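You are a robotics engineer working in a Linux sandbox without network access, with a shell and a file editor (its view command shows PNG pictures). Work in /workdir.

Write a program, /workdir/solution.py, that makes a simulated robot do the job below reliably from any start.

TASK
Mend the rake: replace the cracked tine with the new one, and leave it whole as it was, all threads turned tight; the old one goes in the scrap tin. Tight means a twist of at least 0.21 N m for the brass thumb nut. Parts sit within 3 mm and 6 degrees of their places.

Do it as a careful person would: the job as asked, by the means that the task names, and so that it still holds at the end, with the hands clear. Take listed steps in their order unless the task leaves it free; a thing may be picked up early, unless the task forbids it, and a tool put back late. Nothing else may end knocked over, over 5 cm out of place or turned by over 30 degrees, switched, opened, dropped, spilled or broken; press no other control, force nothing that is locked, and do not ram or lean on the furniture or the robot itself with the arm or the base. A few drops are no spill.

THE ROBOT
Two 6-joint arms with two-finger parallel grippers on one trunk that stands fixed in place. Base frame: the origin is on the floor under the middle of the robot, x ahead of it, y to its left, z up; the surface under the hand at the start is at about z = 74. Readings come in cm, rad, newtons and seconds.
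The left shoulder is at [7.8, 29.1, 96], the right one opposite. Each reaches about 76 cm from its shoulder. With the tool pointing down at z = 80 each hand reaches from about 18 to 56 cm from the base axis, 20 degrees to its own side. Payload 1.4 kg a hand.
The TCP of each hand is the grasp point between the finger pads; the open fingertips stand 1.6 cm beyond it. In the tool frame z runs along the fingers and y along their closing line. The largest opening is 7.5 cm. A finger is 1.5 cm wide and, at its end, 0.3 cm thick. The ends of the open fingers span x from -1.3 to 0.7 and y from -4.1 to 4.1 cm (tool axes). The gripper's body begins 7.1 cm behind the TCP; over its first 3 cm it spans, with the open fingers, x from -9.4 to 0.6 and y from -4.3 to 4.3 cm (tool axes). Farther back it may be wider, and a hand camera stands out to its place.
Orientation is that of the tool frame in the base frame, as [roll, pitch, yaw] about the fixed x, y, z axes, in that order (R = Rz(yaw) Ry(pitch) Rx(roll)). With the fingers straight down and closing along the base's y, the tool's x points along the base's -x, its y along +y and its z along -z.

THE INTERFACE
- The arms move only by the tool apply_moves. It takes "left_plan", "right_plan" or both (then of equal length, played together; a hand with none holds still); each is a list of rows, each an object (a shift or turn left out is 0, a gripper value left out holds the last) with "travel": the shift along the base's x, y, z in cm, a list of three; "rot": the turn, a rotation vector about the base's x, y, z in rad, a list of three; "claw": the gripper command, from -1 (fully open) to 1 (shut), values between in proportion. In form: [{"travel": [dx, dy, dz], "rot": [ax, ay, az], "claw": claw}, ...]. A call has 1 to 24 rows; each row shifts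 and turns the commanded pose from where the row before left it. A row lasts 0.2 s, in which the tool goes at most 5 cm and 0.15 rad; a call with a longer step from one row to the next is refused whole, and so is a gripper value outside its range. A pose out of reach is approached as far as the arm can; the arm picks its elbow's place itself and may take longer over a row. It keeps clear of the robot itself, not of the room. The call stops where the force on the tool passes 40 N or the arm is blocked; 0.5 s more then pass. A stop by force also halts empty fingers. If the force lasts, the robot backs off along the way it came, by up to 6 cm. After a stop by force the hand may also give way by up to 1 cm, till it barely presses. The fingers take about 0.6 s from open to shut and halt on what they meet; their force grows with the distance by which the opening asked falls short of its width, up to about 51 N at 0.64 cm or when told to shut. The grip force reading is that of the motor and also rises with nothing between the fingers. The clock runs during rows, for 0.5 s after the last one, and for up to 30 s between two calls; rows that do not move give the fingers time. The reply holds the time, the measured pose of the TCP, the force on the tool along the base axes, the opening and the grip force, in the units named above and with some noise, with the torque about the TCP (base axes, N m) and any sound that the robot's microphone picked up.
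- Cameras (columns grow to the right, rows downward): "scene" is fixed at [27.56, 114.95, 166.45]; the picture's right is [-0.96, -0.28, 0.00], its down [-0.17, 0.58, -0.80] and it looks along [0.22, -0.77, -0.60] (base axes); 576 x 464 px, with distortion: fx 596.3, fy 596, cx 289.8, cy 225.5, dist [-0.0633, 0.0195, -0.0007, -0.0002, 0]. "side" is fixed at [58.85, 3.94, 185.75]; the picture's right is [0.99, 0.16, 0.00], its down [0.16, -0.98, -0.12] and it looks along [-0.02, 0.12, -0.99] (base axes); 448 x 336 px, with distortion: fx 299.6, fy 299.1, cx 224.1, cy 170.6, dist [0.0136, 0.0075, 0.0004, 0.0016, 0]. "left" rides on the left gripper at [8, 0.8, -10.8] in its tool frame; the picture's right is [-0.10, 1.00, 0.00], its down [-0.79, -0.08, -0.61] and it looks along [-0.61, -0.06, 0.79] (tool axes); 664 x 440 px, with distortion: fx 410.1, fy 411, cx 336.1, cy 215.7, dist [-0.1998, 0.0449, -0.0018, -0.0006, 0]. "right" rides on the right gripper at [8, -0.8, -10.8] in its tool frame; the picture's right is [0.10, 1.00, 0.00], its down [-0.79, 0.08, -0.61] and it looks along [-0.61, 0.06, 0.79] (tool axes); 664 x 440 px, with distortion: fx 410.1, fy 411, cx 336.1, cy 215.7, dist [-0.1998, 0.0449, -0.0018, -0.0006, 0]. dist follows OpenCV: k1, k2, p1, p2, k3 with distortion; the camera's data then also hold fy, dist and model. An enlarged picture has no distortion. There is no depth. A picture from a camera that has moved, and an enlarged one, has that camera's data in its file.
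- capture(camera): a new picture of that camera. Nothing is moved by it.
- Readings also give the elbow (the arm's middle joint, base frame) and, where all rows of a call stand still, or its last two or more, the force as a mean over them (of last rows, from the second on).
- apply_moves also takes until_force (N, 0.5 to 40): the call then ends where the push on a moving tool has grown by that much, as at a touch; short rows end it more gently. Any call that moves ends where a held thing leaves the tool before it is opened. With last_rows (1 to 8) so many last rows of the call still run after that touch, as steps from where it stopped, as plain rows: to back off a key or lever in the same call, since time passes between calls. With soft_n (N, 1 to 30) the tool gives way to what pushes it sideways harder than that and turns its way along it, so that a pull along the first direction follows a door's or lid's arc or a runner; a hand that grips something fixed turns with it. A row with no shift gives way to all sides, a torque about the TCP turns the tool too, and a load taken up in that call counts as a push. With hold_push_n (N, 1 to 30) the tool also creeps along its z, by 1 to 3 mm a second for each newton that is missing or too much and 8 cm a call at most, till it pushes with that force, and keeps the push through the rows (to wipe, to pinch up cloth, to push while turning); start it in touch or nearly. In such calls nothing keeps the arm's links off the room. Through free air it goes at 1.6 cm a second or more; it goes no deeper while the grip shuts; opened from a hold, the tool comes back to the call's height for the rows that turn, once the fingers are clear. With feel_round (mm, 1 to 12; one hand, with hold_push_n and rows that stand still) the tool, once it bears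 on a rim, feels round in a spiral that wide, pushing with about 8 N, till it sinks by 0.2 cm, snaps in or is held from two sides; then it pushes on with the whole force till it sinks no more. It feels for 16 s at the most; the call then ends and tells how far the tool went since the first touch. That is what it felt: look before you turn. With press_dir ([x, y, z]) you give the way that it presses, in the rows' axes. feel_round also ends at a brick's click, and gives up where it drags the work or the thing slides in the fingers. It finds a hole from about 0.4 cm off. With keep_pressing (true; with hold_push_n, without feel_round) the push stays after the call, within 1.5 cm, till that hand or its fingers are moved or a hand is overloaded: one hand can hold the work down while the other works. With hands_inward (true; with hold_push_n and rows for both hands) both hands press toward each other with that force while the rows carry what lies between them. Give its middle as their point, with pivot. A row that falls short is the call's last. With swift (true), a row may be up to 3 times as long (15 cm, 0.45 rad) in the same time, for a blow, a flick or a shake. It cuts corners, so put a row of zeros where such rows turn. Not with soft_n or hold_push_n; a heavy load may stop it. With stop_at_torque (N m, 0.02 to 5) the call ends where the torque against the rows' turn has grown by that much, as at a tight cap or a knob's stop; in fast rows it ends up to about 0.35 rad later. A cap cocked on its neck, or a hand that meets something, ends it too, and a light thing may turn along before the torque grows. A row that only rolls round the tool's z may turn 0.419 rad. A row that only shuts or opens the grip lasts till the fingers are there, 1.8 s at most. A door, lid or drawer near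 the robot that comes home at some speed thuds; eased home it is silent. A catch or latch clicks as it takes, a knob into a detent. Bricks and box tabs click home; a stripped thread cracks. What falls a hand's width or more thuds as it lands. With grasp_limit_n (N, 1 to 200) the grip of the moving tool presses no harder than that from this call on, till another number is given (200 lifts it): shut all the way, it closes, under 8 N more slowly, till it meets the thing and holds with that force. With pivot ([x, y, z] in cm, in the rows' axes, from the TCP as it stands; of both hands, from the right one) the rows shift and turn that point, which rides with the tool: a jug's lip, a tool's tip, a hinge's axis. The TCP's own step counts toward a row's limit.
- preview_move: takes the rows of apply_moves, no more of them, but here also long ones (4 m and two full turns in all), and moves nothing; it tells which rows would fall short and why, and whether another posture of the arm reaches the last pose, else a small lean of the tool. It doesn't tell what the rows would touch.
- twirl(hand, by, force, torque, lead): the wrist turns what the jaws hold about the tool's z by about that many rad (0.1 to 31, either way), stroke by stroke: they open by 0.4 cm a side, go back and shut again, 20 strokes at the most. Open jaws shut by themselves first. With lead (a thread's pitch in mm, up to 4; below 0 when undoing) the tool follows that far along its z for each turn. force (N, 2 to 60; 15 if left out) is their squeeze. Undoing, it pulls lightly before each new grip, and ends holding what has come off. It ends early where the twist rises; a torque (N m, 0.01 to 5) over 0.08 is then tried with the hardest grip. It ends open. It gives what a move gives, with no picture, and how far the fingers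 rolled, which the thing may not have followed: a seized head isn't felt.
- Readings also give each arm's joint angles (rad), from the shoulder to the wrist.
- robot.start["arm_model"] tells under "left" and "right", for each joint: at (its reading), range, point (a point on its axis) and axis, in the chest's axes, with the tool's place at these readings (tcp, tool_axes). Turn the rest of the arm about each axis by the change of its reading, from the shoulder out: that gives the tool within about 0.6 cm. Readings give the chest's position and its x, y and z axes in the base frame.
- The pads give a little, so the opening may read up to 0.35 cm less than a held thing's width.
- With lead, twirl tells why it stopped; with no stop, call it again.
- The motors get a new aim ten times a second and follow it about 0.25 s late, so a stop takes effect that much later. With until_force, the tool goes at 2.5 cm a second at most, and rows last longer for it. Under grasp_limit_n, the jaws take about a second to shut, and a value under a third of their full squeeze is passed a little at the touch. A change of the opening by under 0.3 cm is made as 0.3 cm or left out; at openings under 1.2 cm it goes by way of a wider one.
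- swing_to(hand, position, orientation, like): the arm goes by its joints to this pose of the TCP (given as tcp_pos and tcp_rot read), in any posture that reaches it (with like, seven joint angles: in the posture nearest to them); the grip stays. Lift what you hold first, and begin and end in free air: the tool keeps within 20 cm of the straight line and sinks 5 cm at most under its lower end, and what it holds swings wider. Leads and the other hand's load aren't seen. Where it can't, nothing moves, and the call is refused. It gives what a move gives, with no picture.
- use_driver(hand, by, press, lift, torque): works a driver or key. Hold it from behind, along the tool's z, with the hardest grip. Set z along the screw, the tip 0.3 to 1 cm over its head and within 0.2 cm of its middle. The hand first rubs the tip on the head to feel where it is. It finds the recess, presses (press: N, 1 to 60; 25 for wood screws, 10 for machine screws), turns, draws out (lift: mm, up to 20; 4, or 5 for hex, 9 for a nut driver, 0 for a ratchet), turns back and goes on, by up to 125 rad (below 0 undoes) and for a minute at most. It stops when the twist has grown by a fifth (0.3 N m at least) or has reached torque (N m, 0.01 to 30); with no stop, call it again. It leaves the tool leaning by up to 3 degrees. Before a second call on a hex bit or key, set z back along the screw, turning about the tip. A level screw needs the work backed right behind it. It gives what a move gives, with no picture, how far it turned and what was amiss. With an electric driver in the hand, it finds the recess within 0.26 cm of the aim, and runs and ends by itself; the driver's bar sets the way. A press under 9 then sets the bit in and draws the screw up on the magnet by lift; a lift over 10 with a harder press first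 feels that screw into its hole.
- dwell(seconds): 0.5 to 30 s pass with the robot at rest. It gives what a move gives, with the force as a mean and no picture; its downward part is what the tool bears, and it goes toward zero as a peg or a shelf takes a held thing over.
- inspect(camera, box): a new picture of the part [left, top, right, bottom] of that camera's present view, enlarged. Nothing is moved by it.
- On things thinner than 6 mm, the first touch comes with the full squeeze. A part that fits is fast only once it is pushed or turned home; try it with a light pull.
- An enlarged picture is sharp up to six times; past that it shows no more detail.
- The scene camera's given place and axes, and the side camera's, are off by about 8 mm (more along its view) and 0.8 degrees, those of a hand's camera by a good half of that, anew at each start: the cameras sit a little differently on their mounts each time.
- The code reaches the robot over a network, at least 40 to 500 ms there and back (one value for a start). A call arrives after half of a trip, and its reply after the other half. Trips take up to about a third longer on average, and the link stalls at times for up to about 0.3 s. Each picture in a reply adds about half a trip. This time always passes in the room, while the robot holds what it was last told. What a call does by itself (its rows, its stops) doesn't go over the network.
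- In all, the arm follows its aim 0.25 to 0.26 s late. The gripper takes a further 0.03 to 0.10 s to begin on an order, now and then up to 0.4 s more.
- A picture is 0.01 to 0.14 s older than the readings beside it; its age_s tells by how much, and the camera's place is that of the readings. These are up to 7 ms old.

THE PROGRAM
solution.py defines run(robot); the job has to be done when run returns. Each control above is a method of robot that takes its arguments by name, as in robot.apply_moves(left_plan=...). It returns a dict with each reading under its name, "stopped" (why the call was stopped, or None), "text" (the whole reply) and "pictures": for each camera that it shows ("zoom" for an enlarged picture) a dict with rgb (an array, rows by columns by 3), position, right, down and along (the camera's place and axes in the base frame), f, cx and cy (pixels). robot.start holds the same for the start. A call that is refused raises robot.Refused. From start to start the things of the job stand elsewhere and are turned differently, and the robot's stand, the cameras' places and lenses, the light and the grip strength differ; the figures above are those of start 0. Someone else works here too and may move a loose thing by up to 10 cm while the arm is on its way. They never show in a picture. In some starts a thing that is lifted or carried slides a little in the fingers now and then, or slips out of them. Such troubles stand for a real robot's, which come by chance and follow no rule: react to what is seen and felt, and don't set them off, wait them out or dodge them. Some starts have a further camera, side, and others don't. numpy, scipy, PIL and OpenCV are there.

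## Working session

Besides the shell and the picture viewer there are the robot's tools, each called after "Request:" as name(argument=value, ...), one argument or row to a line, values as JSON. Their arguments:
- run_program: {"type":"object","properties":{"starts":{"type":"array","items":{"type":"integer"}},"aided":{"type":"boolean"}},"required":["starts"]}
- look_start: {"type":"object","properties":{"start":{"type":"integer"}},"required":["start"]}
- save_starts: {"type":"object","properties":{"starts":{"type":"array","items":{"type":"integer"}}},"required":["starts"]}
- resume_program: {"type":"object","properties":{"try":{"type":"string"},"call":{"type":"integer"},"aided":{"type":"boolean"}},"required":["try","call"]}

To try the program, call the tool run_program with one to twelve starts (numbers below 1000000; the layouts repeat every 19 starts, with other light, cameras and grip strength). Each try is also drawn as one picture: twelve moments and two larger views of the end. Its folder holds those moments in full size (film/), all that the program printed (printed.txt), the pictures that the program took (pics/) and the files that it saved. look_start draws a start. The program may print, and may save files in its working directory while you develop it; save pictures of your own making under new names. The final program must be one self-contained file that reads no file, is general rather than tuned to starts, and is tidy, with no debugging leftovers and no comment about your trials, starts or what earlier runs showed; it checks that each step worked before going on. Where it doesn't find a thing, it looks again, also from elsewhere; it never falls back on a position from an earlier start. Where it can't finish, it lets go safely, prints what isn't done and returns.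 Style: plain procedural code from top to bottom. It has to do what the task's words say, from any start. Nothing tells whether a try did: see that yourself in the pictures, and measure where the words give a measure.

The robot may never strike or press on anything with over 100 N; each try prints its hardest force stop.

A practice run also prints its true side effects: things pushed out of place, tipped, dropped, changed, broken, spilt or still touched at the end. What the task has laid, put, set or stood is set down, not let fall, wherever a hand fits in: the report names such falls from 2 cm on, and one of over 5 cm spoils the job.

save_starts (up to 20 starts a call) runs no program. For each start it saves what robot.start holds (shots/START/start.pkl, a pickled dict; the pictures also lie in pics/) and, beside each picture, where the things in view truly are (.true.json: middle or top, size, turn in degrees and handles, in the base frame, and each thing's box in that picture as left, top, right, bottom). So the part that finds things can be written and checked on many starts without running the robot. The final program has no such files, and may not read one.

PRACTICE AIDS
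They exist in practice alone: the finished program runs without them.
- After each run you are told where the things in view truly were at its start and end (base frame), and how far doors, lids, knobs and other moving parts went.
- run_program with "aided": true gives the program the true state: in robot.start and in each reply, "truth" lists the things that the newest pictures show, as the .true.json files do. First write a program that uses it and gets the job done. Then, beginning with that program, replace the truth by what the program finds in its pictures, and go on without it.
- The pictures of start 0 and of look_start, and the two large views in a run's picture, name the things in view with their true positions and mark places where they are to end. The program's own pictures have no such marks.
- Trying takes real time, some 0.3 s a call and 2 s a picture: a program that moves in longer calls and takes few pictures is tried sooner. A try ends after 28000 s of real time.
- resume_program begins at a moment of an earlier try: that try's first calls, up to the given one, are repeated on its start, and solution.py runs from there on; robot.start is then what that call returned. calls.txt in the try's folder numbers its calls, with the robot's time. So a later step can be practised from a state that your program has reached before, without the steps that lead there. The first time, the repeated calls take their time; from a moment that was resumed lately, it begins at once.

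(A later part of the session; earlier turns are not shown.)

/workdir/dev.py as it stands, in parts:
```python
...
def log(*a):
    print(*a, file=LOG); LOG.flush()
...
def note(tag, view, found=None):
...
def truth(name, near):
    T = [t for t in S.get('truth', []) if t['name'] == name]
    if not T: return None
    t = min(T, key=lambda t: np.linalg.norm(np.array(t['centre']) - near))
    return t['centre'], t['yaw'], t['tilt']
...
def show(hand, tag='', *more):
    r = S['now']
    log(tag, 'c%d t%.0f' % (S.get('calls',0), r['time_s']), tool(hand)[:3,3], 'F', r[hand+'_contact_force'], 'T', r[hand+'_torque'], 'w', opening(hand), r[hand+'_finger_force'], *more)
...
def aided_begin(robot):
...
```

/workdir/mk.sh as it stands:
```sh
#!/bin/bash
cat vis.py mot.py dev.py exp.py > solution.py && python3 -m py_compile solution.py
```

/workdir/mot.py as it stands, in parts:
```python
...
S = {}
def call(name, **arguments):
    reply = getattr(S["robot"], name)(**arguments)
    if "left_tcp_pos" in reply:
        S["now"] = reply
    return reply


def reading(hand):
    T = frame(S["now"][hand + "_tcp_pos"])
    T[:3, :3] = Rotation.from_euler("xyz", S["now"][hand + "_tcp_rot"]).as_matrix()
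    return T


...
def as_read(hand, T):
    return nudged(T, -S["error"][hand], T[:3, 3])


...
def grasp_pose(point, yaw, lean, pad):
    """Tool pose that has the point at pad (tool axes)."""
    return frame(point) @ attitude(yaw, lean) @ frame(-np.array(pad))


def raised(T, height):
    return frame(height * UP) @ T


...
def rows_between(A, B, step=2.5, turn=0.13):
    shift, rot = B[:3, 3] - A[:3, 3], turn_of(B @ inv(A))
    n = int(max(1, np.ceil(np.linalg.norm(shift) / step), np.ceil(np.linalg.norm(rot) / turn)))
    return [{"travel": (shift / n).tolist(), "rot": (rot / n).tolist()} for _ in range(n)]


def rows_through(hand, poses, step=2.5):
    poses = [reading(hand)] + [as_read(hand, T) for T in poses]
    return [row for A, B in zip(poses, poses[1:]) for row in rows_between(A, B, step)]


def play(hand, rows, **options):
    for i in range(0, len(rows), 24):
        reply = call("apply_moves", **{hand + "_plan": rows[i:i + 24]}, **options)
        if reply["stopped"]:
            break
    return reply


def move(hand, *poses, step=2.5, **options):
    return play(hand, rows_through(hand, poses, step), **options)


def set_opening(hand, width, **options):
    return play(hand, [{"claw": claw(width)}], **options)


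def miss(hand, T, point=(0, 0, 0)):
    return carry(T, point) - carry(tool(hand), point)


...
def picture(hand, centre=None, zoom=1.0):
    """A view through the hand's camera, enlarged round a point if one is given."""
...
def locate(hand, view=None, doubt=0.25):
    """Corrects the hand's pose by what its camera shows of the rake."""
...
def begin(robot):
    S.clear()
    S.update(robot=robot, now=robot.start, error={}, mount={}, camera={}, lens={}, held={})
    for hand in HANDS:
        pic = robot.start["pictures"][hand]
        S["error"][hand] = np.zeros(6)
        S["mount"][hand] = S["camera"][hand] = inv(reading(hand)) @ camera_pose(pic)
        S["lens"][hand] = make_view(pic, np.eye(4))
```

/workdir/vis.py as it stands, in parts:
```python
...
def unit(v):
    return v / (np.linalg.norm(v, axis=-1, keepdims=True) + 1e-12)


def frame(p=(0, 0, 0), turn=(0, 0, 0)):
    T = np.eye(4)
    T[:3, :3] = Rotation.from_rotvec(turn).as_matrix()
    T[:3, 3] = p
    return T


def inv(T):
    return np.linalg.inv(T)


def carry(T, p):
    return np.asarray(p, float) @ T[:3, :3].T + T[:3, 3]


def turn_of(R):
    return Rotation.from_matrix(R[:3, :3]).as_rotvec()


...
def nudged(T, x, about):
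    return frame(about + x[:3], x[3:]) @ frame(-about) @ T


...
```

View /workdir/start0/pics/000_scene.png

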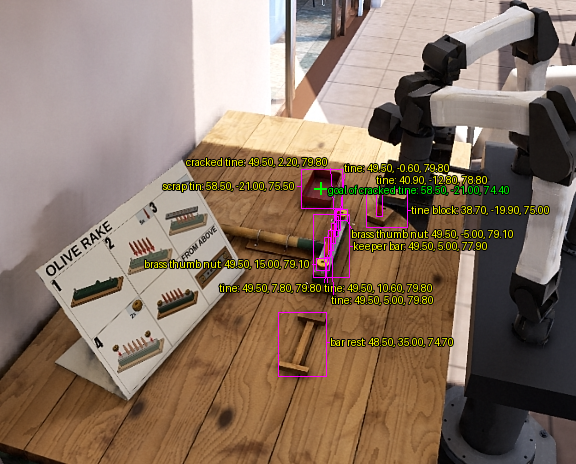

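```bash
cd /workdir && cat kin.py dbg.py mont.py && ls runs runs/007_start0 | head -80 && cat runs/007_start0/log.txt | tail -50
```

```text
import numpy as np, pickle
from scipy.spatial.transform import Rotation as Rot
from scipy.optimize import least_squares
def fk(model,q,chest=np.array([0,0,96.])):
    R=np.eye(3); t=np.zeros(3)
    for i in range(7):
        a=np.array(model['axis'][i],float); p=np.array(model['point'][i],float)
        if not a.any(): continue
        Ri=Rot.from_rotvec(a/np.linalg.norm(a)*(q[i]-model['at'][i])).as_matrix()
        t=t+R@(p-Ri@p); R=R@Ri
    return R@np.array(model['tcp'])+t+chest, R@np.array(model['tool_axes']).T
def down(yaw):
    return Rot.from_rotvec([0,0,yaw]).as_matrix()@np.diag([-1.,1,-1])
IDX=[0,1,3,4,5,6]
def ik(model,p,R,q0=None,bounds=True):
    q0=np.array(model['at'] if q0 is None else q0,float)
    lo=np.array(model['range'])[IDX,0]; hi=np.array(model['range'])[IDX,1]
    def f(x):
        q=q0.copy(); q[IDX]=x
        pp,RR=fk(model,q)
        return np.r_[pp-p,20*Rot.from_matrix(RR@R.T).as_rotvec()]
    s=least_squares(f,np.clip(q0[IDX],lo+1e-4,hi-1e-4),bounds=(lo,hi))
    q=q0.copy(); q[IDX]=s.x
    return q,np.linalg.norm(s.fun)
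from vis import *
import pickle
np.set_printoptions(precision=3,suppress=True,linewidth=200)
def picT(pic):
    T=np.eye(4); A=np.array([pic['right'],pic['down'],pic['along']]).T
    T[:3,:3]=Rotation.from_matrix(A).as_matrix(); T[:3,3]=pic['position']; return T
def toolT(r,h):
    T=np.eye(4); T[:3,:3]=Rotation.from_euler('xyz',r[h+'_tcp_rot']).as_matrix(); T[:3,3]=r[h+'_tcp_pos']; return T
def draw(view,res,img=None,k=1):
    if img is None: img=cv2.resize(view['rgb'][...,::-1].copy(),None,fx=k,fy=k,interpolation=cv2.INTER_CUBIC)
    if 'rim' not in res: return img
    u=(project(view,carry(res['T'],res['rim']['at']))+0.5)*k-0.5
    for p,m in zip(u,res['met']):
        cv2.circle(img,(int(p[0]*16),int(p[1]*16)),12,(255,255,0) if m else (255,0,255),-1,cv2.LINE_AA,4)
    return img
def grid(ims,out,cols=3,scale=1):
    h=max(i.shape[0] for i in ims); w=max(i.shape[1] for i in ims)
    M=np.zeros((h*((len(ims)+cols-1)//cols),w*cols,3),np.uint8)
    for k,i in enumerate(ims): M[(k//cols)*h:(k//cols)*h+i.shape[0],(k%cols)*w:(k%cols)*w+i.shape[1]]=i
    if scale!=1: M=cv2.resize(M,None,fx=scale,fy=scale,interpolation=cv2.INTER_AREA)
    cv2.imwrite(out,M)
import sys
from PIL import Image, ImageDraw
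def mont(files,out,cols=3,scale=1.0):
    ims=[Image.open(f).convert('RGB') for f in files]
    w=int(max(i.size[0] for i in ims)*scale); h=int(max(i.size[1] for i in ims)*scale)
    rows=(len(ims)+cols-1)//cols
    M=Image.new('RGB',(w*cols,h*rows))
    for k,(im,f) in enumerate(zip(ims,files)):
        if scale!=1: im=im.resize((int(im.size[0]*scale),int(im.size[1]*scale)),Image.LANCZOS)
        ImageDraw.Draw(im).text((3,3),'/'.join(f.split('/')[-3::2]),fill=(255,255,0))
        M.paste(im,((k%cols)*w,(k//cols)*h))
    M.save(out)
if __name__=='__main__':
    mont(sys.argv[4:],sys.argv[1],int(sys.argv[2]),float(sys.argv[3]))
runs:
002_start2
003_start0
004_start8
005_start0
005_start11
005_start14
005_start3
005_start5
005_start9
006_start0
007_start0

runs/007_start0:
calls.txt
film
film.png
log.txt
n001_calibrate.jpg
n002_locate.jpg
n003_calibrate.jpg
n004_locate.jpg
n005_locate.jpg
n006_locate.jpg
n007_off.jpg
n008_off.jpg
n009_off.jpg
n010_stud.jpg
n011_held.jpg
n012_locate.jpg
n013_set.jpg
n014_locate.jpg
n015_stud.jpg
pics
printed.txt
solution.py
state.pkl
  [3 calibrate] share 0.88 n 142 x [-0.74 -0.    0.6 ] [ 0.3 -0.1 -0.1]
  [4 locate] share 0.82 n 81 x [ 0.2  -0.03 -0.2 ] [-0.8 -1.2  1. ]
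  [5 locate] share 0.94 n 257 x [-0.1   0.46  0.36] [ 0.4 -0.3 -0. ]
  [6 locate] share 0.92 n 281 x [-0.06  0.03 -0.  ] [ 0.1 -0.3 -0. ]
turned 0 c23 t26 [49.64 -5.49 80.16] F [6.5, 3.8, 1.5] T [-0.14, 0.16, -0.11] w 2.93 28.7 [-0.06  0.03  0.11] ([49.5, -5.0, 79.2], 8.0, 0)
   call 27 apply_moves stopped: stopped in row 5 (right hand): the held thing left the tool; the commanded pose is now the measured one ['stopped in row 5 (right hand): the held thing left the tool; the commanded pose is now the measured one']
turned 1 c27 t34 [46.   -6.71 79.71] F [-6.9, -3.9, 0.8] T [-0.05, 0.1, 0.01] w 0.0 39.0 [3.18 1.59 0.66] ([49.5, -5.0, 79.2], -1.0, 0)
turned 2 c31 t46 [51.75 -5.86 80.15] F [8.5, 5.5, -1.1] T [-0.06, 0.08, 0.01] w 0.0 14.4 [-2.3   0.37  0.17] ([49.5, -5.0, 79.2], 133.0, 0)
turned 3 c35 t56 [49.52 -4.97 80.25] F [-0.9, 1.1, 0.2] T [-0.05, 0.4, -0.09] w 2.85 28.6 [ 0.01 -0.51  0.11] ([49.5, -5.0, 79.3], -101.0, 0)
turned 4 c39 t66 [49.58 -5.42 80.23] F [-6.7, -3.0, 0.4] T [-0.03, -0.14, -0.06] w 2.89 29.6 [-0.02 -0.04  0.18] ([49.5, -5.0, 79.3], -3.0, 0)
turned 5 c42 t74 [49.6  -5.46 80.22] F [-10.4, -4.8, 0.2] T [0.02, -0.3, -0.08] w 2.93 28.7 [-0.03 -0.01  0.22] ([49.5, -5.0, 79.3], 96.0, 0)
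turned 6 c45 t83 [49.64 -5.49 80.14] F [-7.2, -2.8, 0.3] T [-0.04, -0.16, -0.04] w 2.89 29.9 [-0.06  0.03  0.34] ([49.5, -5.0, 79.4], -162.0, 0)
turned 7 c47 t91 [49.56 -5.34 80.34] F [-10.9, -4.9, 0.5] T [0.11, -0.07, -0.04] w 2.85 29.2 [ 0.01 -0.13  0.17] ([49.5, -5.0, 79.4], -64.0, 0)
turned 8 c49 t100 [49.54 -5.26 80.4 ] F [-4.4, -2.5, -0.3] T [0.06, -0.2, -0.04] w 2.89 29.0 [ 0.04 -0.21  0.14] ([49.5, -5.0, 79.4], 35.0, 0)
turned 9 c51 t108 [49.6  -5.36 80.4 ] F [-9.6, -2.9, -0.5] T [0.02, -0.14, -0.11] w 2.89 29.4 [-0.02 -0.11  0.18] ([49.5, -5.0, 79.5], 135.0, 0)
turned 10 c53 t117 [49.64 -5.48 80.34] F [-7.0, -2.9, 0.0] T [-0.06, -0.04, -0.11] w 2.85 31.3 [-0.07  0.01  0.27] ([49.5, -5.0, 79.5], -126.0, 0)
turned 11 c57 t127 [49.57 -5.32 80.52] F [-11.2, -3.1, 1.0] T [0.02, -0.2, -0.11] w 2.89 28.6 [ 0.   -0.15  0.13] ([49.5, -5.0, 79.5], -28.0, 0)
turned 12 c59 t134 [49.5  -5.16 80.55] F [-10.7, -4.8, 0.1] T [0.06, -0.25, -0.06] w 2.89 29.3 [ 0.08 -0.31  0.13] ([49.5, -5.0, 79.6], 72.0, 0)
turned 13 c61 t143 [49.65 -5.31 80.72] F [5.8, 2.8, 0.7] T [-0.01, 0.04, -0.11] w 2.85 29.4 [-0.08 -0.16 -0.  ] ([49.5, -5.0, 79.6], 172.0, 0)
turned 14 c63 t151 [49.55 -5.26 80.52] F [-5.7, -3.2, -1.0] T [0.05, -0.04, -0.03] w 2.89 29.1 [ 0.03 -0.21  0.23] ([49.5, -5.0, 79.6], -89.0, 0)
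  pull c64 t153 [49.6  -5.35 80.57] F [-1.4, -1.5, -1.3] T [0.06, 0.08, -0.01] w 2.89 29.2 0.05 ([49.5, -5.0, 79.6], -89.0, 0)
turned 15 c67 t162 [49.69 -5.45 80.66] F [5.9, 4.0, -0.2] T [-0.05, -0.18, -0.13] w 2.93 29.3 [-0.11 -0.01  0.13] ([49.5, -5.0, 79.7], 10.0, 0)
  pull c68 t164 [49.63 -5.38 80.64] F [-0.4, 0.6, -1.4] T [-0.05, -0.06, -0.03] w 2.93 29.8 -0.02 ([49.5, -5.0, 79.7], 10.0, 0)
turned 16 c71 t173 [49.63 -5.39 80.63] F [-6.8, -2.3, 0.0] T [0.06, -0.25, -0.06] w 2.89 28.4 [-0.06 -0.07  0.19] ([49.5, -5.0, 79.7], 111.0, 0)
  pull c72 t175 [49.65 -5.41 80.68] F [0.4, 0.8, 0.1] T [-0.06, -0.12, -0.05] w 2.89 28.2 0.05 ([49.5, -5.0, 79.7], 111.0, 0)
turned 17 c78 t186 [49.65 -5.53 80.48] F [9.5, 4.1, -0.1] T [-0.09, 0.03, -0.09] w 2.89 29.0 [-0.08  0.07  0.38] ([49.5, -5.0, 79.7], -150.0, 0)
  pull c79 t187 [49.62 -5.55 80.45] F [2.3, 1.0, -1.7] T [-0.11, -0.02, -0.09] w 2.89 29.6 -0.03 ([49.5, -5.0, 79.7], -150.0, 0)
turned 18 c83 t197 [49.53 -5.28 80.88] F [2.1, 1.0, 0.8] T [-0.03, -0.1, -0.08] w 2.93 29.6 [ 0.05 -0.18  0.01] ([49.5, -5.0, 79.8], -51.0, 0)
  pull c84 t199 [49.58 -5.38 80.9 ] F [-5.4, -1.4, -1.7] T [0.07, -0.18, -0.03] w 2.93 28.8 0.02 ([49.5, -5.0, 79.8], -51.0, 0)
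turned 19 c88 t208 [49.62 -5.44 80.84] F [-4.5, -2.1, 0.2] T [-0.06, -0.1, -0.1] w 2.89 29.3 [-0.04 -0.02  0.09] ([49.5, -5.0, 79.8], 50.0, 0)
  pull c89 t210 [49.63 -5.45 80.88] F [-2.7, -0.9, -2.6] T [-0.01, -0.07, -0.04] w 2.89 29.3 0.04 ([49.5, -5.0, 79.8], 50.0, 0)
turned 20 c92 t219 [49.62 -5.49 80.79] F [-6.9, -4.1, 0.4] T [-0.03, 0.15, -0.13] w 2.89 30.0 [-0.05  0.03  0.17] ([49.5, -5.0, 79.9], 148.0, 0)
  pull c93 t220 [49.57 -5.43 80.81] F [-2.3, -0.5, -1.5] T [-0.05, 0.03, -0.09] w 2.89 29.7 0.02 ([49.5, -5.0, 79.9], 148.0, 0)
turned 21 c97 t230 [49.58 -5.38 80.62] F [-6.1, -3.2, -1.4] T [0.03, -0.04, -0.09] w 2.93 29.9 [-0.01 -0.09  0.38] ([49.5, -5.0, 79.9], -113.0, 0)
  pull c98 t232 [49.59 -5.37 80.66] F [-1.2, -1.4, -1.1] T [0.08, -0.21, -0.04] w 2.93 29.9 0.04 ([49.5, -5.0, 79.9], -113.0, 0)
turned 22 c101 t241 [49.56 -5.42 80.66] F [-11.0, -4.3, 0.5] T [0.01, -0.09, -0.07] w 2.89 29.5 [ 0.01 -0.04  0.37] ([49.5, -5.0, 79.9], -13.0, 1)
  pull c102 t242 [49.57 -5.49 80.99] F [-1.3, -0.6, -0.6] T [-0.03, -0.09, -0.06] w 2.89 29.8 0.33 ([49.4, -5.0, 80.2], -13.0, 1)
c [49.5 -5.  80.3]
  [12 locate] share 0.81 n 29 x [ 0.04  0.09 -0.  ] [ 0.1  0.1 -0.2]
low c112 t250 [42.1  -5.35 77.46] F [-1.4, 0.3, 0.6] T [-0.07, 0.09, -0.06] w 2.89 29.7 ([42.5, -5.0, 76.6], -83.0, 1)
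down c114 t251 [42.09 -5.28 77.31] F [-0.3, 0.7, -0.3] T [0.0, 0.03, 0.02] w 2.89 29.3 ([42.5, -5.0, 76.5], -83.0, 1)
down c116 t253 [42.06 -5.23 77.03] F [-0.9, -0.5, 0.3] T [-0.02, 0.03, 0.03] w 2.89 29.7 ([42.5, -5.0, 76.2], -83.0, 1)
down c118 t254 [42.07 -5.25 76.92] F [-0.1, -0.5, 0.4] T [0.01, 0.05, -0.03] w 2.89 30.2 ([42.5, -5.0, 76.1], -83.0, 1)
down c120 t256 [42.12 -5.23 76.75] F [0.4, -0.1, 0.4] T [-0.02, 0.06, 0.0] w 2.89 29.5 ([42.6, -5.0, 75.9], -83.0, 1)
down c122 t257 [42.1  -5.28 76.51] F [-2.4, -1.2, 0.2] T [0.01, -0.05, -0.01] w 2.89 29.3 ([42.5, -5.0, 75.6], -83.0, 1)
down c124 t258 [42.05 -5.28 76.25] F [0.2, 0.3, 0.4] T [-0.01, 0.0, 0.0] w 2.89 29.6 ([42.5, -5.0, 75.4], -83.0, 1)
down c126 t260 [42.04 -5.22 76.16] F [0.4, 0.8, -0.2] T [-0.02, 0.0, -0.02] w 2.89 29.3 ([42.5, -5.0, 75.3], -83.0, 1)
down c128 t261 [42.11 -5.22 75.98] F [-0.3, -0.7, 0.9] T [-0.03, 0.01, 0.01] w 2.89 29.6 ([42.6, -5.0, 75.1], -83.0, 1)
left c131 t264 [42.1  -5.24 78.32] F [-1.3, -1.8, -2.0] T [0.08, -0.05, -0.02] w 4.48 0.1 ([42.6, -4.9, 74.8], -83.0, 0)
  [14 locate] share 0.83 n 247 x [ 0.16 -0.18  0.22] [ 0.3 -0.2 -0.9]
```

```bash
cd /workdir && sed -n 15,40p runs/007_start0/calls.txt | cut -c1-330; grep -n "call" runs/006_start0/log.txt | head; cat runs/007_start0/printed.txt | head; ls runs/007_start0/film
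```

```text
15 14.8 s apply_moves
16 15.7 s apply_moves
17 16.5 s apply_moves
18 17.4 s apply_moves
19 18.2 s apply_moves
20 19.6 s apply_moves
21 20.5 s apply_moves
22 21.3 s apply_moves
23 25.6 s apply_moves
24 29.2 s apply_moves
25 30.2 s apply_moves
26 31.3 s apply_moves
27 33.8 s apply_moves
28 37.8 s apply_moves
29 39.7 s apply_moves
30 41.0 s apply_moves
31 45.9 s apply_moves
32 49.7 s apply_moves
33 50.8 s apply_moves
34 51.9 s apply_moves
35 55.9 s apply_moves
36 59.8 s apply_moves
37 60.6 s apply_moves
38 61.4 s apply_moves
39 65.7 s apply_moves
40 69.5 s apply_moves
00_0s.png
01_17s.png
02_31s.png
03_52s.png
04_74s.png
05_100s.png
06_117s.png
07_143s.png
08_173s.png
09_208s.png
10_233s.png
11_266s.png
```

```bash
cd /workdir && cat >> dev.py <<'EOF'
def resume(robot, path):
    S.clear(); S.update(pickle.load(open('/workdir/runs/' + path, 'rb')))
    S['robot'] = robot; S['now'] = robot.start; S['calls'] = 0
EOF
cat > exp.py <<'EOF'


def run(robot):
    resume(robot,'007_start0/state.pkl')
    S['nuts'][-10.0]=4.3
    hand='right'; c=carry(S['rake'],(0,-10,5.53)); pad=(-0.2,0,0.85); lean=20
    log(robot.start['text'])
    locate(hand); locate(hand)
    P=lambda y:grasp_pose(c,y,lean,pad)
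    show(hand,'at',miss(hand,P(0),pad),S['now']['right_joint angles'])
    note('a',picture(hand,c,2.5))
    def arc(a,b,rise):
        Ts=[raised(as_read(hand,P(y)),z) for y,z in zip(np.linspace(a,b,15),np.linspace(0,rise,15))]
        return [r for A,B in zip(Ts,Ts[1:]) for r in rows_between(A,B,turn=0.15)]
    rows=[{'claw':1.0}]+arc(0,100,0.035)
    log(rows)
    for r in rows[:7]:
        play(hand,[r],grasp_limit_n=30); note('a',picture(hand,c,2.5))
        show(hand,'row',S['now']['right_joint angles'],truth('brass thumb nut',c))
EOF
./mk.sh
```

```text
(no output)
```

Request:
resume_program(
  try="007_start0",
  call=26,
  aided=true,
)

```text
start 0: the program ran to its end; ended at 42 s after 17 calls; force stops 0; side effects: rake nut2 is still touched; picture: runs/008_start0/film.png
truly, at the start (base frame, cm): tine middle [49.5, 10.6, 79.8], turned -90.0 degrees; tine middle [49.5, 7.8, 79.8], turned -90.0 degrees; tine middle [49.5, 5.0, 79.8], turned -90.0 degrees; tine middle [40.9, -12.8, 78.8], turned -108.0 degrees; tine middle [49.5, -0.6, 79.8], turned -90.0 degrees; keeper bar middle [49.5, 5.0, 77.9], turned -90.0 degrees; brass thumb nut middle [49.5, 15.0, 79.1], turned -90.0 degrees; brass thumb nut middle [49.5, -5.0, 79.1], turned -90.0 degrees; cracked tine middle [49.5, 2.2, 79.8], turned -90.0 degrees; rake scrap top [58.5, -21.0, 74.4], turned -90.0 degrees; tine block middle [38.7, -19.9, 75.0], turned -108.0 degrees; bar rest middle [48.5, 35.0, 74.7], turned -90.0 degrees; scrap tin middle [58.5, -21.0, 75.5], turned -90.0 degrees
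truly, at the end (base frame, cm): tine middle [49.5, 10.6, 79.8], turned -90.0 degrees; tine middle [49.5, 7.8, 79.8], turned -90.0 degrees; tine middle [49.5, 5.0, 79.8], turned -90.0 degrees; tine middle [40.9, -12.8, 78.8], turned -108.0 degrees; tine middle [49.5, -0.6, 79.8], turned -90.0 degrees; keeper bar middle [49.5, 5.0, 77.9], turned -90.0 degrees; brass thumb nut middle [49.5, 15.0, 79.1], turned -90.0 degrees; brass thumb nut middle [49.5, -5.0, 79.2], turned 6.0 degrees; cracked tine middle [49.5, 2.2, 79.8], turned -90.0 degrees; rake scrap top [58.5, -21.0, 74.4], turned -90.0 degrees; tine block middle [38.7, -19.9, 75.0], turned -108.0 degrees; scrap tin middle [58.5, -21.0, 75.5], turned -90.0 degrees; bar rest middle [48.5, 35.0, 74.7], turned -90.0 degrees
```

```bash
cd /workdir && cut -c1-260 runs/008_start0/log.txt; python3 mont.py v/a.jpg 3 0.6 runs/008_start0/n00[3-9]*.jpg runs/008_start0/n010*
```

```text
time_s: 31.3
left_tcp_pos: [33.05, 25.86, 92.81]
left_tcp_rot: [3.141, 0.168, 2.885]
left_contact_force: [0.1, -0.7, 0.4]
left_torque: [0.0, 0.0, 0.03]
left_grip_width: 7.49
left_finger_force: 0.2
left_joint angles: [0.157, 0.038, 0.0, 1.979, 0.958, 1.555, -0.098]
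left_elbow: [8.99, 29.48, 122.41]
right_tcp_pos: [47.23, -5.3, 79.61]
right_tcp_rot: [-3.084, 0.278, -3.086]
right_contact_force: [-11.4, -5.8, 0.8]
right_torque: [0.06, 0.05, 0.13]
right_grip_width: 3.8
right_finger_force: 0.0
right_joint angles: [0.56, 0.906, 0.0, 1.237, 0.78, 1.754, 0.494]
right_elbow: [25.3, -17.93, 112.32]
right joints allow a turn about the tool's z of: [1.571, -2.618]
chest position: [-0.03, -0.0, 96.0]
chest axes: [[1.0, 0.0, 0.0001], [0.0, 1.0, 0.0001], [-0.0001, -0.0001, 1.0]]
  [1 locate] share 0.83 n 198 x [ 0.14 -0.04 -0.14] [-0.3  0.3  0.5]
  [2 locate] share 0.85 n 199 x [ 0.01  0.   -0.  ] [0.  0.1 0.1]
at c2 t31 [46.87 -5.54 79.39] F [-11.4, -5.8, 0.8] T [0.06, 0.05, 0.13] w 3.8 0.0 [2.23 0.57 0.91] [0.56, 0.906, 0.0, 1.237, 0.78, 1.754, 0.494]
[{'claw': 1.0}, {'travel': [0.003714747578143829, -0.059517816272085966, 0.0024999999999977263], 'rot': [-0.003741375020608068, 0.00045733560710459756, 0.1246093818629089]}, {'travel': [0.011086583957457208, -0.05859400532069259, 0.0024999999999977263], 'rot':
row c5 t35 [46.6  -5.09 79.55] F [-2.3, 2.1, 3.1] T [-0.01, 0.0, -0.01] w 2.01 27.3 [0.567, 0.908, 0.0, 1.227, 0.794, 1.745, 0.508] ([49.5, -5.0, 79.2], 16.0, 0)
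   call 6 apply_moves stopped: stopped in row 1 (right hand): the held thing left the tool; the commanded pose is now the measured one ['stopped in row 1 (right hand): the held thing left the tool; the commanded pose is now the measured one']
row c7 t37 [45.24 -5.73 79.61] F [0.0, -0.5, -0.4] T [0.02, 0.1, -0.02] w 0.0 39.0 [0.56, 0.892, 0.0, 1.255, 0.819, 1.688, 0.386] ([49.5, -5.0, 79.2], 6.0, 0)
row c9 t38 [45.91 -5.65 79.65] F [-1.4, -1.4, -0.1] T [-0.01, 0.01, -0.11] w 0.0 39.5 [0.562, 0.89, 0.0, 1.258, 0.784, 1.677, 0.267] ([49.5, -5.0, 79.2], 6.0, 0)
row c11 t39 [45.98 -5.81 79.67] F [2.6, 1.3, 0.0] T [0.02, -0.06, -0.08] w 0.0 39.2 [0.56, 0.883, 0.0, 1.269, 0.77, 1.656, 0.15] ([49.5, -5.0, 79.2], 6.0, 0)
row c13 t40 [45.99 -5.89 79.6 ] F [-4.6, -2.3, 1.9] T [-0.01, -0.15, -0.08] w 0.0 39.1 [0.56, 0.881, 0.0, 1.278, 0.759, 1.627, 0.024] ([49.5, -5.0, 79.2], 6.0, 0)
row c15 t41 [46.02 -5.97 79.65] F [0.1, 0.2, 0.8] T [0.0, -0.13, -0.04] w 0.0 39.1 [0.562, 0.876, 0.0, 1.285, 0.754, 1.604, -0.094] ([49.5, -5.0, 79.2], 6.0, 0)
row c17 t42 [46.11 -6.03 79.67] F [3.9, 2.6, 0.7] T [-0.03, -0.02, -0.06] w 0.0 39.0 [0.562, 0.869, 0.0, 1.297, 0.744, 1.58, -0.218] ([49.5, -5.0, 79.2], 6.0, 0)
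```

View /workdir/v/a.jpg

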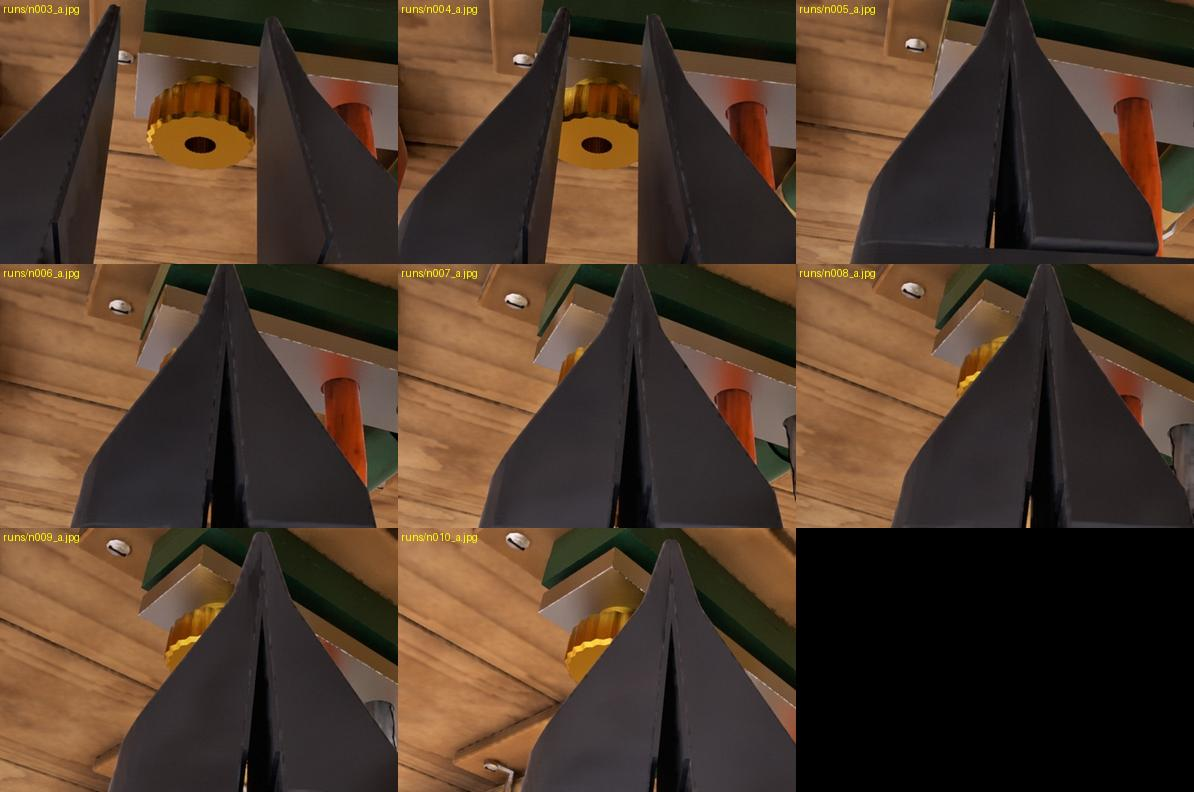

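```bash
cd /workdir
python3 - <<'EOF'
s=open('mot.py').read()
a=s.index('def rows_through'); b=s.index('def set_opening')
s=s[:a]+'''def rows_through(hand, poses, step=2.5):
    poses = [S["aim"][hand]] + [as_read(hand, T) for T in poses]
    return [row for A, B in zip(poses, poses[1:]) for row in rows_between(A, B, step)]


def play(hand, rows, **options):
    for i in range(0, len(rows), 24):
        reply = call("apply_moves", **{hand + "_plan": rows[i:i + 24]}, **options)
        for row in rows[i:i + 24]:
            aim = S["aim"][hand]
            S["aim"][hand] = nudged(aim, np.r_[row.get("travel", (0, 0, 0)), row.get("rot", (0, 0, 0))], aim[:3, 3])
        if reply["stopped"]:
            S["aim"][hand] = reading(hand)
            break
    return reply


def move(hand, *poses, step=2.5, **options):
    return play(hand, rows_through(hand, poses, step), **options)


'''+s[b:]
s=s.replace('error={}, mount={}','aim={}, error={}, mount={}').replace('''        S["error"][hand] = np.zeros(6)
''','''        S["aim"][hand], S["error"][hand] = reading(hand), np.zeros(6)
''')
open('mot.py','w').write(s)
s=open('dev.py').read()
s+='''def lag(hand):
    A, T = S['aim'][hand], reading(hand)
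    return np.r_[T[:3,3]-A[:3,3], np.degrees(turn_of(T@inv(A)))]
'''
open('dev.py','w').write(s)
EOF
cat > exp.py <<'EOF'


def run(robot):
    aided_begin(robot)
    hand='right'; c=carry(S['rake'],(0,-10,5.5)); pad=(-0.2,0,0.85); lean=20
    G=raised(grasp_pose(c,30,lean,pad),4)
    set_opening(hand,3.9)
    move(hand,G); log('lag',lag(hand),S['now'][hand+'_contact_force'])
    for k in range(4):
        call('dwell',seconds=1.0); log('dwell',lag(hand),S['now'][hand+'_contact_force'])
    for ax in range(3):
        e=np.eye(3)[ax]
        for d in [0.1]*6+[-0.1]*12+[0.1]*6:
            p=reading(hand)[:3,3]
            play(hand,[{'travel':(d*e).tolist()}]); log('ax',ax,d,reading(hand)[:3,3]-p,lag(hand),S['now'][hand+'_contact_force'])
    for k in range(4):
        call('dwell',seconds=1.0); log('dwell',lag(hand),S['now'][hand+'_contact_force'])
    rng=np.random.default_rng(0)
    for k in range(8):
        d=unit(rng.normal(size=3))*1.5
        move(hand,frame(d)@G); move(hand,G,step=0.5); log('back',d,lag(hand),S['now'][hand+'_contact_force'])
        call('dwell',seconds=2.0); log('  dwell',lag(hand),S['now'][hand+'_contact_force'])
    move(hand,raised(G,6))
    r=play(hand,[{'travel':[2.5,0,0]}]*8); log(r['text'],lag(hand))
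    r=play(hand,[{'travel':[-2.5,0,0]}]*8); log(r['text'],lag(hand))
EOF
./mk.sh
```

```text
(no output)
```

Request:
run_program(
  starts=[0],
  aided=true,
)

```text
start 0: the program ran to its end; ended at 126 s after 115 calls; force stops 0; side effects: none; picture: runs/009_start0/film.png
truly, at the start (base frame, cm): tine middle [49.5, 10.6, 79.8], turned -90.0 degrees; tine middle [49.5, 7.8, 79.8], turned -90.0 degrees; tine middle [49.5, 5.0, 79.8], turned -90.0 degrees; tine middle [40.9, -12.8, 78.8], turned -108.0 degrees; tine middle [49.5, -0.6, 79.8], turned -90.0 degrees; keeper bar middle [49.5, 5.0, 77.9], turned -90.0 degrees; brass thumb nut middle [49.5, 15.0, 79.1], turned -90.0 degrees; brass thumb nut middle [49.5, -5.0, 79.1], turned -90.0 degrees; cracked tine middle [49.5, 2.2, 79.8], turned -90.0 degrees; rake scrap top [58.5, -21.0, 74.4], turned -90.0 degrees; tine block middle [38.7, -19.9, 75.0], turned -108.0 degrees; bar rest middle [48.5, 35.0, 74.7], turned -90.0 degrees; scrap tin middle [58.5, -21.0, 75.5], turned -90.0 degrees
truly, at the end (base frame, cm): tine middle [49.5, 10.6, 79.8], turned -90.0 degrees; tine middle [49.5, 7.8, 79.8], turned -90.0 degrees; tine middle [49.5, 5.0, 79.8], turned -90.0 degrees; tine middle [40.9, -12.8, 78.8], turned -108.0 degrees; tine middle [49.5, -0.6, 79.8], turned -90.0 degrees; keeper bar middle [49.5, 5.0, 77.9], turned -90.0 degrees; brass thumb nut middle [49.5, 15.0, 79.1], turned -90.0 degrees; brass thumb nut middle [49.5, -5.0, 79.1], turned -90.0 degrees; cracked tine middle [49.5, 2.2, 79.8], turned -90.0 degrees; rake scrap top [58.5, -21.0, 74.4], turned -90.0 degrees; tine block middle [38.7, -19.9, 75.0], turned -108.0 degrees; bar rest middle [48.5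, 35.0, 74.7], turned -90.0 degrees; scrap tin middle [58.5, -21.0, 75.5], turned -90.0 degrees
```

```bash
cd /workdir && grep -v "^left_\|^chest\|joint" runs/009_start0/log.txt | cut -c1-200
```

```text
  [1 calibrate] share 0.87 n 137 x [-0.1  -0.23  0.34] [-0.2  0.1 -0. ]
  [2 locate] share 0.84 n 106 x [ 0.06  0.23 -0.35] [1.5 2.8 1. ]
  [3 calibrate] share 0.88 n 142 x [-0.74 -0.01  0.6 ] [ 0.3 -0.1 -0.2]
  [4 locate] share 0.83 n 79 x [ 0.27  0.06 -0.22] [-0.8 -1.   0.9]
lag [-0.12 -0.    0.17  0.26 -0.24 -0.07] [6.2, 3.3, 0.6]
dwell [-0.13 -0.    0.12  0.25 -0.12 -0.16] [-1.4, -0.5, -0.1]
dwell [-0.13  0.01  0.12  0.25 -0.12 -0.05] [-1.3, -1.3, -0.2]
dwell [-0.13  0.01  0.12  0.31 -0.22 -0.05] [-1.6, -0.8, 0.0]
dwell [-0.13  0.02  0.12  0.31 -0.22 -0.05] [-1.8, -0.9, 0.1]
ax 0 0.1 [ 0.19 -0.11  0.11] [-0.04 -0.09  0.23  0.34 -0.26 -0.16] [4.6, 3.2, 1.4]
ax 0 0.1 [ 0.    0.15 -0.06] [-0.14  0.06  0.17  0.31 -0.22 -0.05] [-2.2, -1.0, -0.7]
ax 0 0.1 [ 0.15  0.   -0.01] [-0.09  0.06  0.16  0.25 -0.32 -0.09] [-2.6, -1.7, -0.4]
ax 0 0.1 [ 0.08  0.07 -0.03] [-0.11  0.13  0.13  0.25 -0.32 -0.09] [-2.3, -1.4, 0.6]
ax 0 0.1 [ 0.12 -0.01  0.04] [-0.09  0.12  0.17  0.25 -0.32 -0.09] [-3.3, -0.7, 0.1]
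ax 0 0.1 [0.13 0.06 0.03] [-0.06  0.18  0.2   0.25 -0.32 -0.09] [-2.5, -0.5, -0.5]
ax 0 -0.1 [-0.05 -0.07 -0.06] [-0.01  0.11  0.14  0.17 -0.3   0.  ] [2.5, 1.2, 0.6]
ax 0 -0.1 [-0.24  0.04 -0.22] [-0.15  0.15 -0.08  0.02 -0.05  0.18] [-2.1, -2.2, -0.5]
ax 0 -0.1 [ 0.03 -0.08 -0.01] [-0.02  0.07 -0.09  0.05  0.1   0.1 ] [-0.1, -0.7, -0.2]
ax 0 -0.1 [-0.09  0.1   0.03] [-0.01  0.17 -0.06  0.01  0.07  0.2 ] [9.3, 3.6, -0.7]
ax 0 -0.1 [-0.15 -0.2  -0.18] [-0.06 -0.03 -0.24 -0.1   0.34  0.1 ] [2.7, 2.0, -0.1]
ax 0 -0.1 [-0.07  0.04 -0.04] [-0.03  0.01 -0.28 -0.16  0.44  0.22] [2.8, 0.2, 0.1]
ax 0 -0.1 [-0.11 -0.05  0.03] [-0.04 -0.04 -0.25 -0.21  0.54  0.22] [7.8, 4.5, -0.8]
ax 0 -0.1 [-0.11 -0.06  0.  ] [-0.05 -0.1  -0.25 -0.21  0.54  0.22] [2.8, 1.2, 0.5]
ax 0 -0.1 [-0.09 -0.04  0.  ] [-0.04 -0.14 -0.25 -0.16  0.44  0.22] [2.7, 1.4, -0.9]
ax 0 -0.1 [-0.06 -0.01 -0.03] [ 0.   -0.15 -0.28 -0.16  0.44  0.22] [3.1, 2.1, -0.1]
ax 0 -0.1 [-0.08  0.02 -0.06] [ 0.02 -0.13 -0.34 -0.22  0.54  0.33] [3.3, 1.9, 0.4]
ax 0 -0.1 [-0.14 -0.08 -0.04] [-0.02 -0.21 -0.38 -0.21  0.54  0.22] [-5.2, -1.9, -1.3]
ax 0 0.1 [-0.02  0.05  0.02] [-0.14 -0.16 -0.36 -0.21  0.54  0.22] [-5.1, -3.9, -1.7]
ax 0 0.1 [0.12 0.1  0.13] [-0.12 -0.06 -0.23 -0.08  0.22  0.2 ] [-1.3, -2.0, -0.3]
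ax 0 0.1 [0.12 0.   0.1 ] [-0.1  -0.06 -0.13  0.05  0.1   0.22] [-2.1, -1.2, 0.0]
ax 0 0.1 [0.16 0.06 0.2 ] [-0.04 -0.    0.07  0.17 -0.1   0.22] [-2.4, -1.8, -0.2]
ax 0 0.1 [0.09 0.05 0.05] [-0.05  0.05  0.12  0.23 -0.19  0.22] [-1.9, -2.1, 0.1]
ax 0 0.1 [0.11 0.   0.06] [-0.04  0.05  0.18  0.26 -0.24  0.16] [-2.7, -0.7, 0.4]
ax 1 0.1 [0.07 0.1  0.03] [ 0.03  0.05  0.21  0.26 -0.24  0.22] [-3.7, -1.8, 0.3]
ax 1 0.1 [0.01 0.05 0.  ] [ 0.04 -0.    0.21  0.26 -0.24  0.22] [-0.4, -0.8, -0.9]
ax 1 0.1 [ 0.01  0.05 -0.04] [ 0.05 -0.05  0.17  0.26 -0.24  0.22] [-1.8, -1.6, -0.1]
ax 1 0.1 [0.05 0.11 0.  ] [ 0.1  -0.04  0.17  0.26 -0.24  0.33] [-0.9, -1.5, -0.5]
ax 1 0.1 [ 0.05  0.15 -0.03] [ 0.15  0.01  0.14  0.26 -0.24  0.33] [-1.8, -2.6, -0.4]
ax 1 0.1 [0.   0.   0.01] [ 0.15 -0.09  0.15  0.26 -0.24  0.33] [-1.5, -2.6, -0.2]
ax 1 -0.1 [-0.03  0.    0.02] [ 0.12  0.01  0.17  0.16 -0.17  0.31] [0.3, -1.0, -0.7]
ax 1 -0.1 [ 0.   -0.01 -0.01] [ 0.12  0.1   0.16  0.16 -0.17  0.31] [1.3, 0.5, 0.6]
ax 1 -0.1 [ 0.   -0.01 -0.01] [ 0.12  0.19  0.15  0.16 -0.17  0.31] [0.6, 0.8, 0.1]
ax 1 -0.1 [-0.11 -0.23 -0.22] [ 0.01  0.06 -0.07  0.1   0.13  0.24] [1.4, 0.5, 0.8]
ax 1 -0.1 [-0.11 -0.07 -0.13] [-0.1   0.09 -0.2  -0.07  0.3   0.1 ] [2.4, 1.7, 0.3]
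ax 1 -0.1 [ 0.02 -0.04 -0.02] [-0.08  0.15 -0.22 -0.12  0.39  0.1 ] [0.3, 0.5, -0.2]
ax 1 -0.1 [-0.06 -0.04 -0.06] [-0.14  0.21 -0.28 -0.12  0.39  0.1 ] [0.0, -0.6, 0.1]
ax 1 -0.1 [ 0.04 -0.12  0.  ] [-0.1   0.19 -0.28 -0.12  0.39  0.1 ] [2.2, 1.9, 0.7]
ax 1 -0.1 [-0.04 -0.11  0.03] [-0.14  0.18 -0.25 -0.12  0.39  0.1 ] [2.9, 3.0, -0.2]
ax 1 -0.1 [ 0.01 -0.09  0.01] [-0.13  0.19 -0.24 -0.15  0.44  0.1 ] [7.2, 5.3, 0.2]
ax 1 -0.1 [-0.08 -0.11 -0.09] [-0.21  0.18 -0.33 -0.15  0.44  0.1 ] [-3.4, -1.5, 0.2]
ax 1 -0.1 [ 0.04 -0.11  0.04] [-0.17  0.17 -0.29 -0.25  0.39  0.06] [8.8, 6.2, -0.1]
ax 1 0.1 [-0.04 -0.02 -0.08] [-0.21  0.05 -0.37 -0.25  0.39  0.06] [-0.6, 0.3, -0.1]
ax 1 0.1 [-0.01  0.03  0.01] [-0.22 -0.02 -0.36 -0.25  0.39  0.06] [-0.1, -0.6, -0.9]
ax 1 0.1 [0.18 0.11 0.2 ] [-0.04 -0.01 -0.16 -0.1   0.14  0.06] [-2.1, -1.4, -1.0]
ax 1 0.1 [-0.07  0.08  0.02] [-0.11 -0.03 -0.14 -0.07  0.09  0.18] [-1.6, -0.4, 0.0]
ax 1 0.1 [-0.03  0.05  0.01] [-0.14 -0.08 -0.13 -0.07  0.09  0.18] [-1.2, -0.1, -0.4]
ax 1 0.1 [0.18 0.12 0.17] [ 0.04 -0.06  0.04  0.08 -0.15  0.29] [-3.2, -1.8, -1.0]
ax 2 0.1 [-0.03  0.05  0.03] [ 0.01 -0.01 -0.03  0.08 -0.15  0.29] [-2.6, -1.6, -1.4]
ax 2 0.1 [ 0.01 -0.03  0.11] [ 0.02 -0.04 -0.02  0.08 -0.15  0.29] [-0.6, -1.5, 0.2]
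ax 2 0.1 [-0.03 -0.01  0.06] [-0.01 -0.05 -0.06  0.02 -0.05  0.29] [-2.9, -2.3, -0.5]
ax 2 0.1 [ 0.   -0.01 -0.02] [-0.01 -0.06 -0.18  0.02 -0.05  0.29] [-1.4, -1.2, 0.3]
ax 2 0.1 [-0.04 -0.02  0.03] [-0.05 -0.08 -0.25 -0.04  0.04  0.29] [-1.2, 0.0, -1.0]
ax 2 0.1 [0.05 0.04 0.14] [ 0.   -0.04 -0.21 -0.04  0.04  0.29] [-1.1, -0.8, -0.4]
ax 2 -0.1 [0.01 0.   0.  ] [ 0.01 -0.04 -0.11 -0.04  0.04  0.29] [-1.8, 0.0, -0.3]
ax 2 -0.1 [-0.01  0.01  0.  ] [ 0.   -0.03 -0.01 -0.04  0.04  0.29] [0.9, 0.4, -0.1]
ax 2 -0.1 [ 0.01  0.01 -0.01] [ 0.01 -0.02  0.08  0.02 -0.05  0.29] [4.3, 1.3, 0.8]
ax 2 -0.1 [-0.06 -0.02 -0.09] [-0.05 -0.04  0.09 -0.04  0.04  0.29] [1.7, -0.4, 1.2]
ax 2 -0.1 [ 0.02  0.01 -0.03] [-0.03 -0.03  0.16  0.02 -0.05  0.29] [1.7, 0.5, 0.1]
ax 2 -0.1 [-0.04  0.   -0.14] [-0.07 -0.03  0.12 -0.04  0.04  0.29] [0.6, 1.4, -0.2]
ax 2 -0.1 [ 0.07  0.02 -0.01] [ 0.   -0.01  0.21  0.08 -0.15  0.29] [-0.6, 0.4, 0.1]
ax 2 -0.1 [-0.01  0.    0.02] [-0.01 -0.01  0.33  0.08 -0.15  0.29] [0.7, 0.4, 0.0]
ax 2 -0.1 [ 0.03  0.05 -0.09] [ 0.02  0.04  0.34  0.11 -0.2   0.29] [3.8, 1.9, 0.7]
ax 2 -0.1 [ 0.02 -0.09 -0.1 ] [ 0.04 -0.05  0.34  0.08 -0.15  0.29] [-1.8, -1.6, -0.1]
ax 2 -0.1 [ 0.02  0.07 -0.04] [ 0.06  0.02  0.4   0.11 -0.2   0.29] [-0.2, -0.7, 0.5]
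ax 2 -0.1 [ 0.11 -0.08 -0.06] [ 0.17 -0.06  0.44  0.17 -0.3   0.12] [-4.4, -3.5, 0.5]
ax 2 0.1 [-0.06  0.11  0.04] [ 0.11  0.05  0.38  0.17 -0.3   0.29] [0.3, -0.6, 0.3]
ax 2 0.1 [-0.02  0.03 -0.01] [ 0.09  0.08  0.27  0.17 -0.3   0.29] [-1.2, -2.3, 0.1]
ax 2 0.1 [-0.02  0.    0.01] [ 0.07  0.08  0.18  0.17 -0.3   0.29] [-1.2, -1.6, 0.7]
ax 2 0.1 [ 0.03 -0.18 -0.01] [ 0.1  -0.1   0.07  0.11 -0.2   0.12] [-7.8, -4.3, -0.6]
ax 2 0.1 [-0.01  0.12  0.17] [ 0.09  0.02  0.14  0.11 -0.2   0.18] [-2.7, -1.1, -0.5]
ax 2 0.1 [-0.04  0.04  0.01] [ 0.05  0.06  0.05  0.11 -0.2   0.29] [-0.7, -0.7, 0.4]
dwell [ 0.06  0.06  0.04  0.11 -0.2   0.29] [-1.1, -0.6, 0.4]
dwell [ 0.06  0.06  0.04  0.11 -0.2   0.29] [-0.7, -1.9, -0.6]
dwell [ 0.06  0.06  0.05  0.11 -0.2   0.29] [-0.8, -0.6, -0.8]
dwell [ 0.06  0.06  0.05  0.11 -0.2   0.29] [-0.8, -0.9, -0.4]
back [ 0.28 -0.3   1.44] [ 0.08  0.04  0.28  0.08 -0.15  0.29] [2.2, 0.8, 0.6]
  dwell [ 0.08  0.03  0.29  0.08 -0.15  0.29] [0.5, 0.3, 1.1]
back [ 0.24 -1.23  0.83] [-0.09 -0.08  0.24  0.04  0.23  0.35] [-2.8, -1.9, 0.5]
  dwell [-0.08 -0.08  0.26  0.1   0.13  0.35] [-2.0, -1.3, 1.4]
back [ 1.11  0.81 -0.6 ] [-0.06  0.02 -0.22 -0.11  0.47  0.24] [4.8, 2.4, 0.3]
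  dwell [-0.07  0.02 -0.25 -0.11  0.47  0.24] [2.7, 1.6, 0.6]
back [-1.35 -0.66  0.04] [ 0.01 -0.07  0.12  0.29 -0.09  0.2 ] [-10.0, -4.8, -1.1]
  dwell [ 0.01  0.07  0.19  0.31 -0.21  0.24] [-2.5, -1.6, -0.6]
back [-1.32 -0.12 -0.71] [-0.09  0.16  0.16  0.35 -0.19  0.14] [-4.4, -1.9, -1.1]
  dwell [-0.09  0.17  0.18  0.41 -0.28  0.14] [-2.1, -1.9, 0.3]
back [-1.14 -0.85 -0.49] [-0.1   0.13  0.12  0.25 -0.12  0.29] [-2.9, -1.9, -0.2]
  dwell [-0.08  0.12  0.14  0.25 -0.12  0.29] [-2.1, -1.1, -0.1]
back [ 0.55  1.39 -0.17] [-0.09  0.03 -0.27 -0.31  0.48  0.06] [3.5, 1.9, -0.1]
  dwell [-0.1   0.02 -0.28 -0.31  0.48  0.06] [2.2, 2.3, 0.3]
back [ 1.31 -0.64  0.34] [-0.05 -0.18 -0.46 -0.3   0.69  0.33] [2.9, 2.0, -1.1]
  dwell [-0.06 -0.19 -0.47 -0.3   0.69  0.33] [2.7, 0.9, -1.3]
   call 114 apply_moves stopped: None ["right hand out of reach, approached as far as the arm can: row 3 (row 3: the arm can't take that pose from this posture; short by 2.0 cm and 0.0 rad)"]
time_s: 124.0
right_tcp_pos: [54.64, -5.34, 89.72]
right_tcp_rot: [-3.117, 0.351, -2.595]
right_contact_force: [-4.7, -1.5, -0.4]
right_torque: [-0.02, -0.08, -0.03]
right_grip_width: 3.91
right_finger_force: 0.0
right_elbow: [29.4, -18.0, 106.18]
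right hand out of reach, approached as far as the arm can: row 3 (row 3: the arm can't take that pose from this posture; short by 2.0 cm and 0.0 rad)
time_s: 126.2
right_tcp_pos: [34.98, -5.35, 89.95]
right_tcp_rot: [-3.122, 0.351, -2.59]
right_contact_force: [2.7, 1.8, 0.6]
right_torque: [-0.04, 0.06, 0.03]
right_grip_width: 3.91
right_finger_force: 0.1
right_elbow: [13.4, -23.5, 121.21]
```

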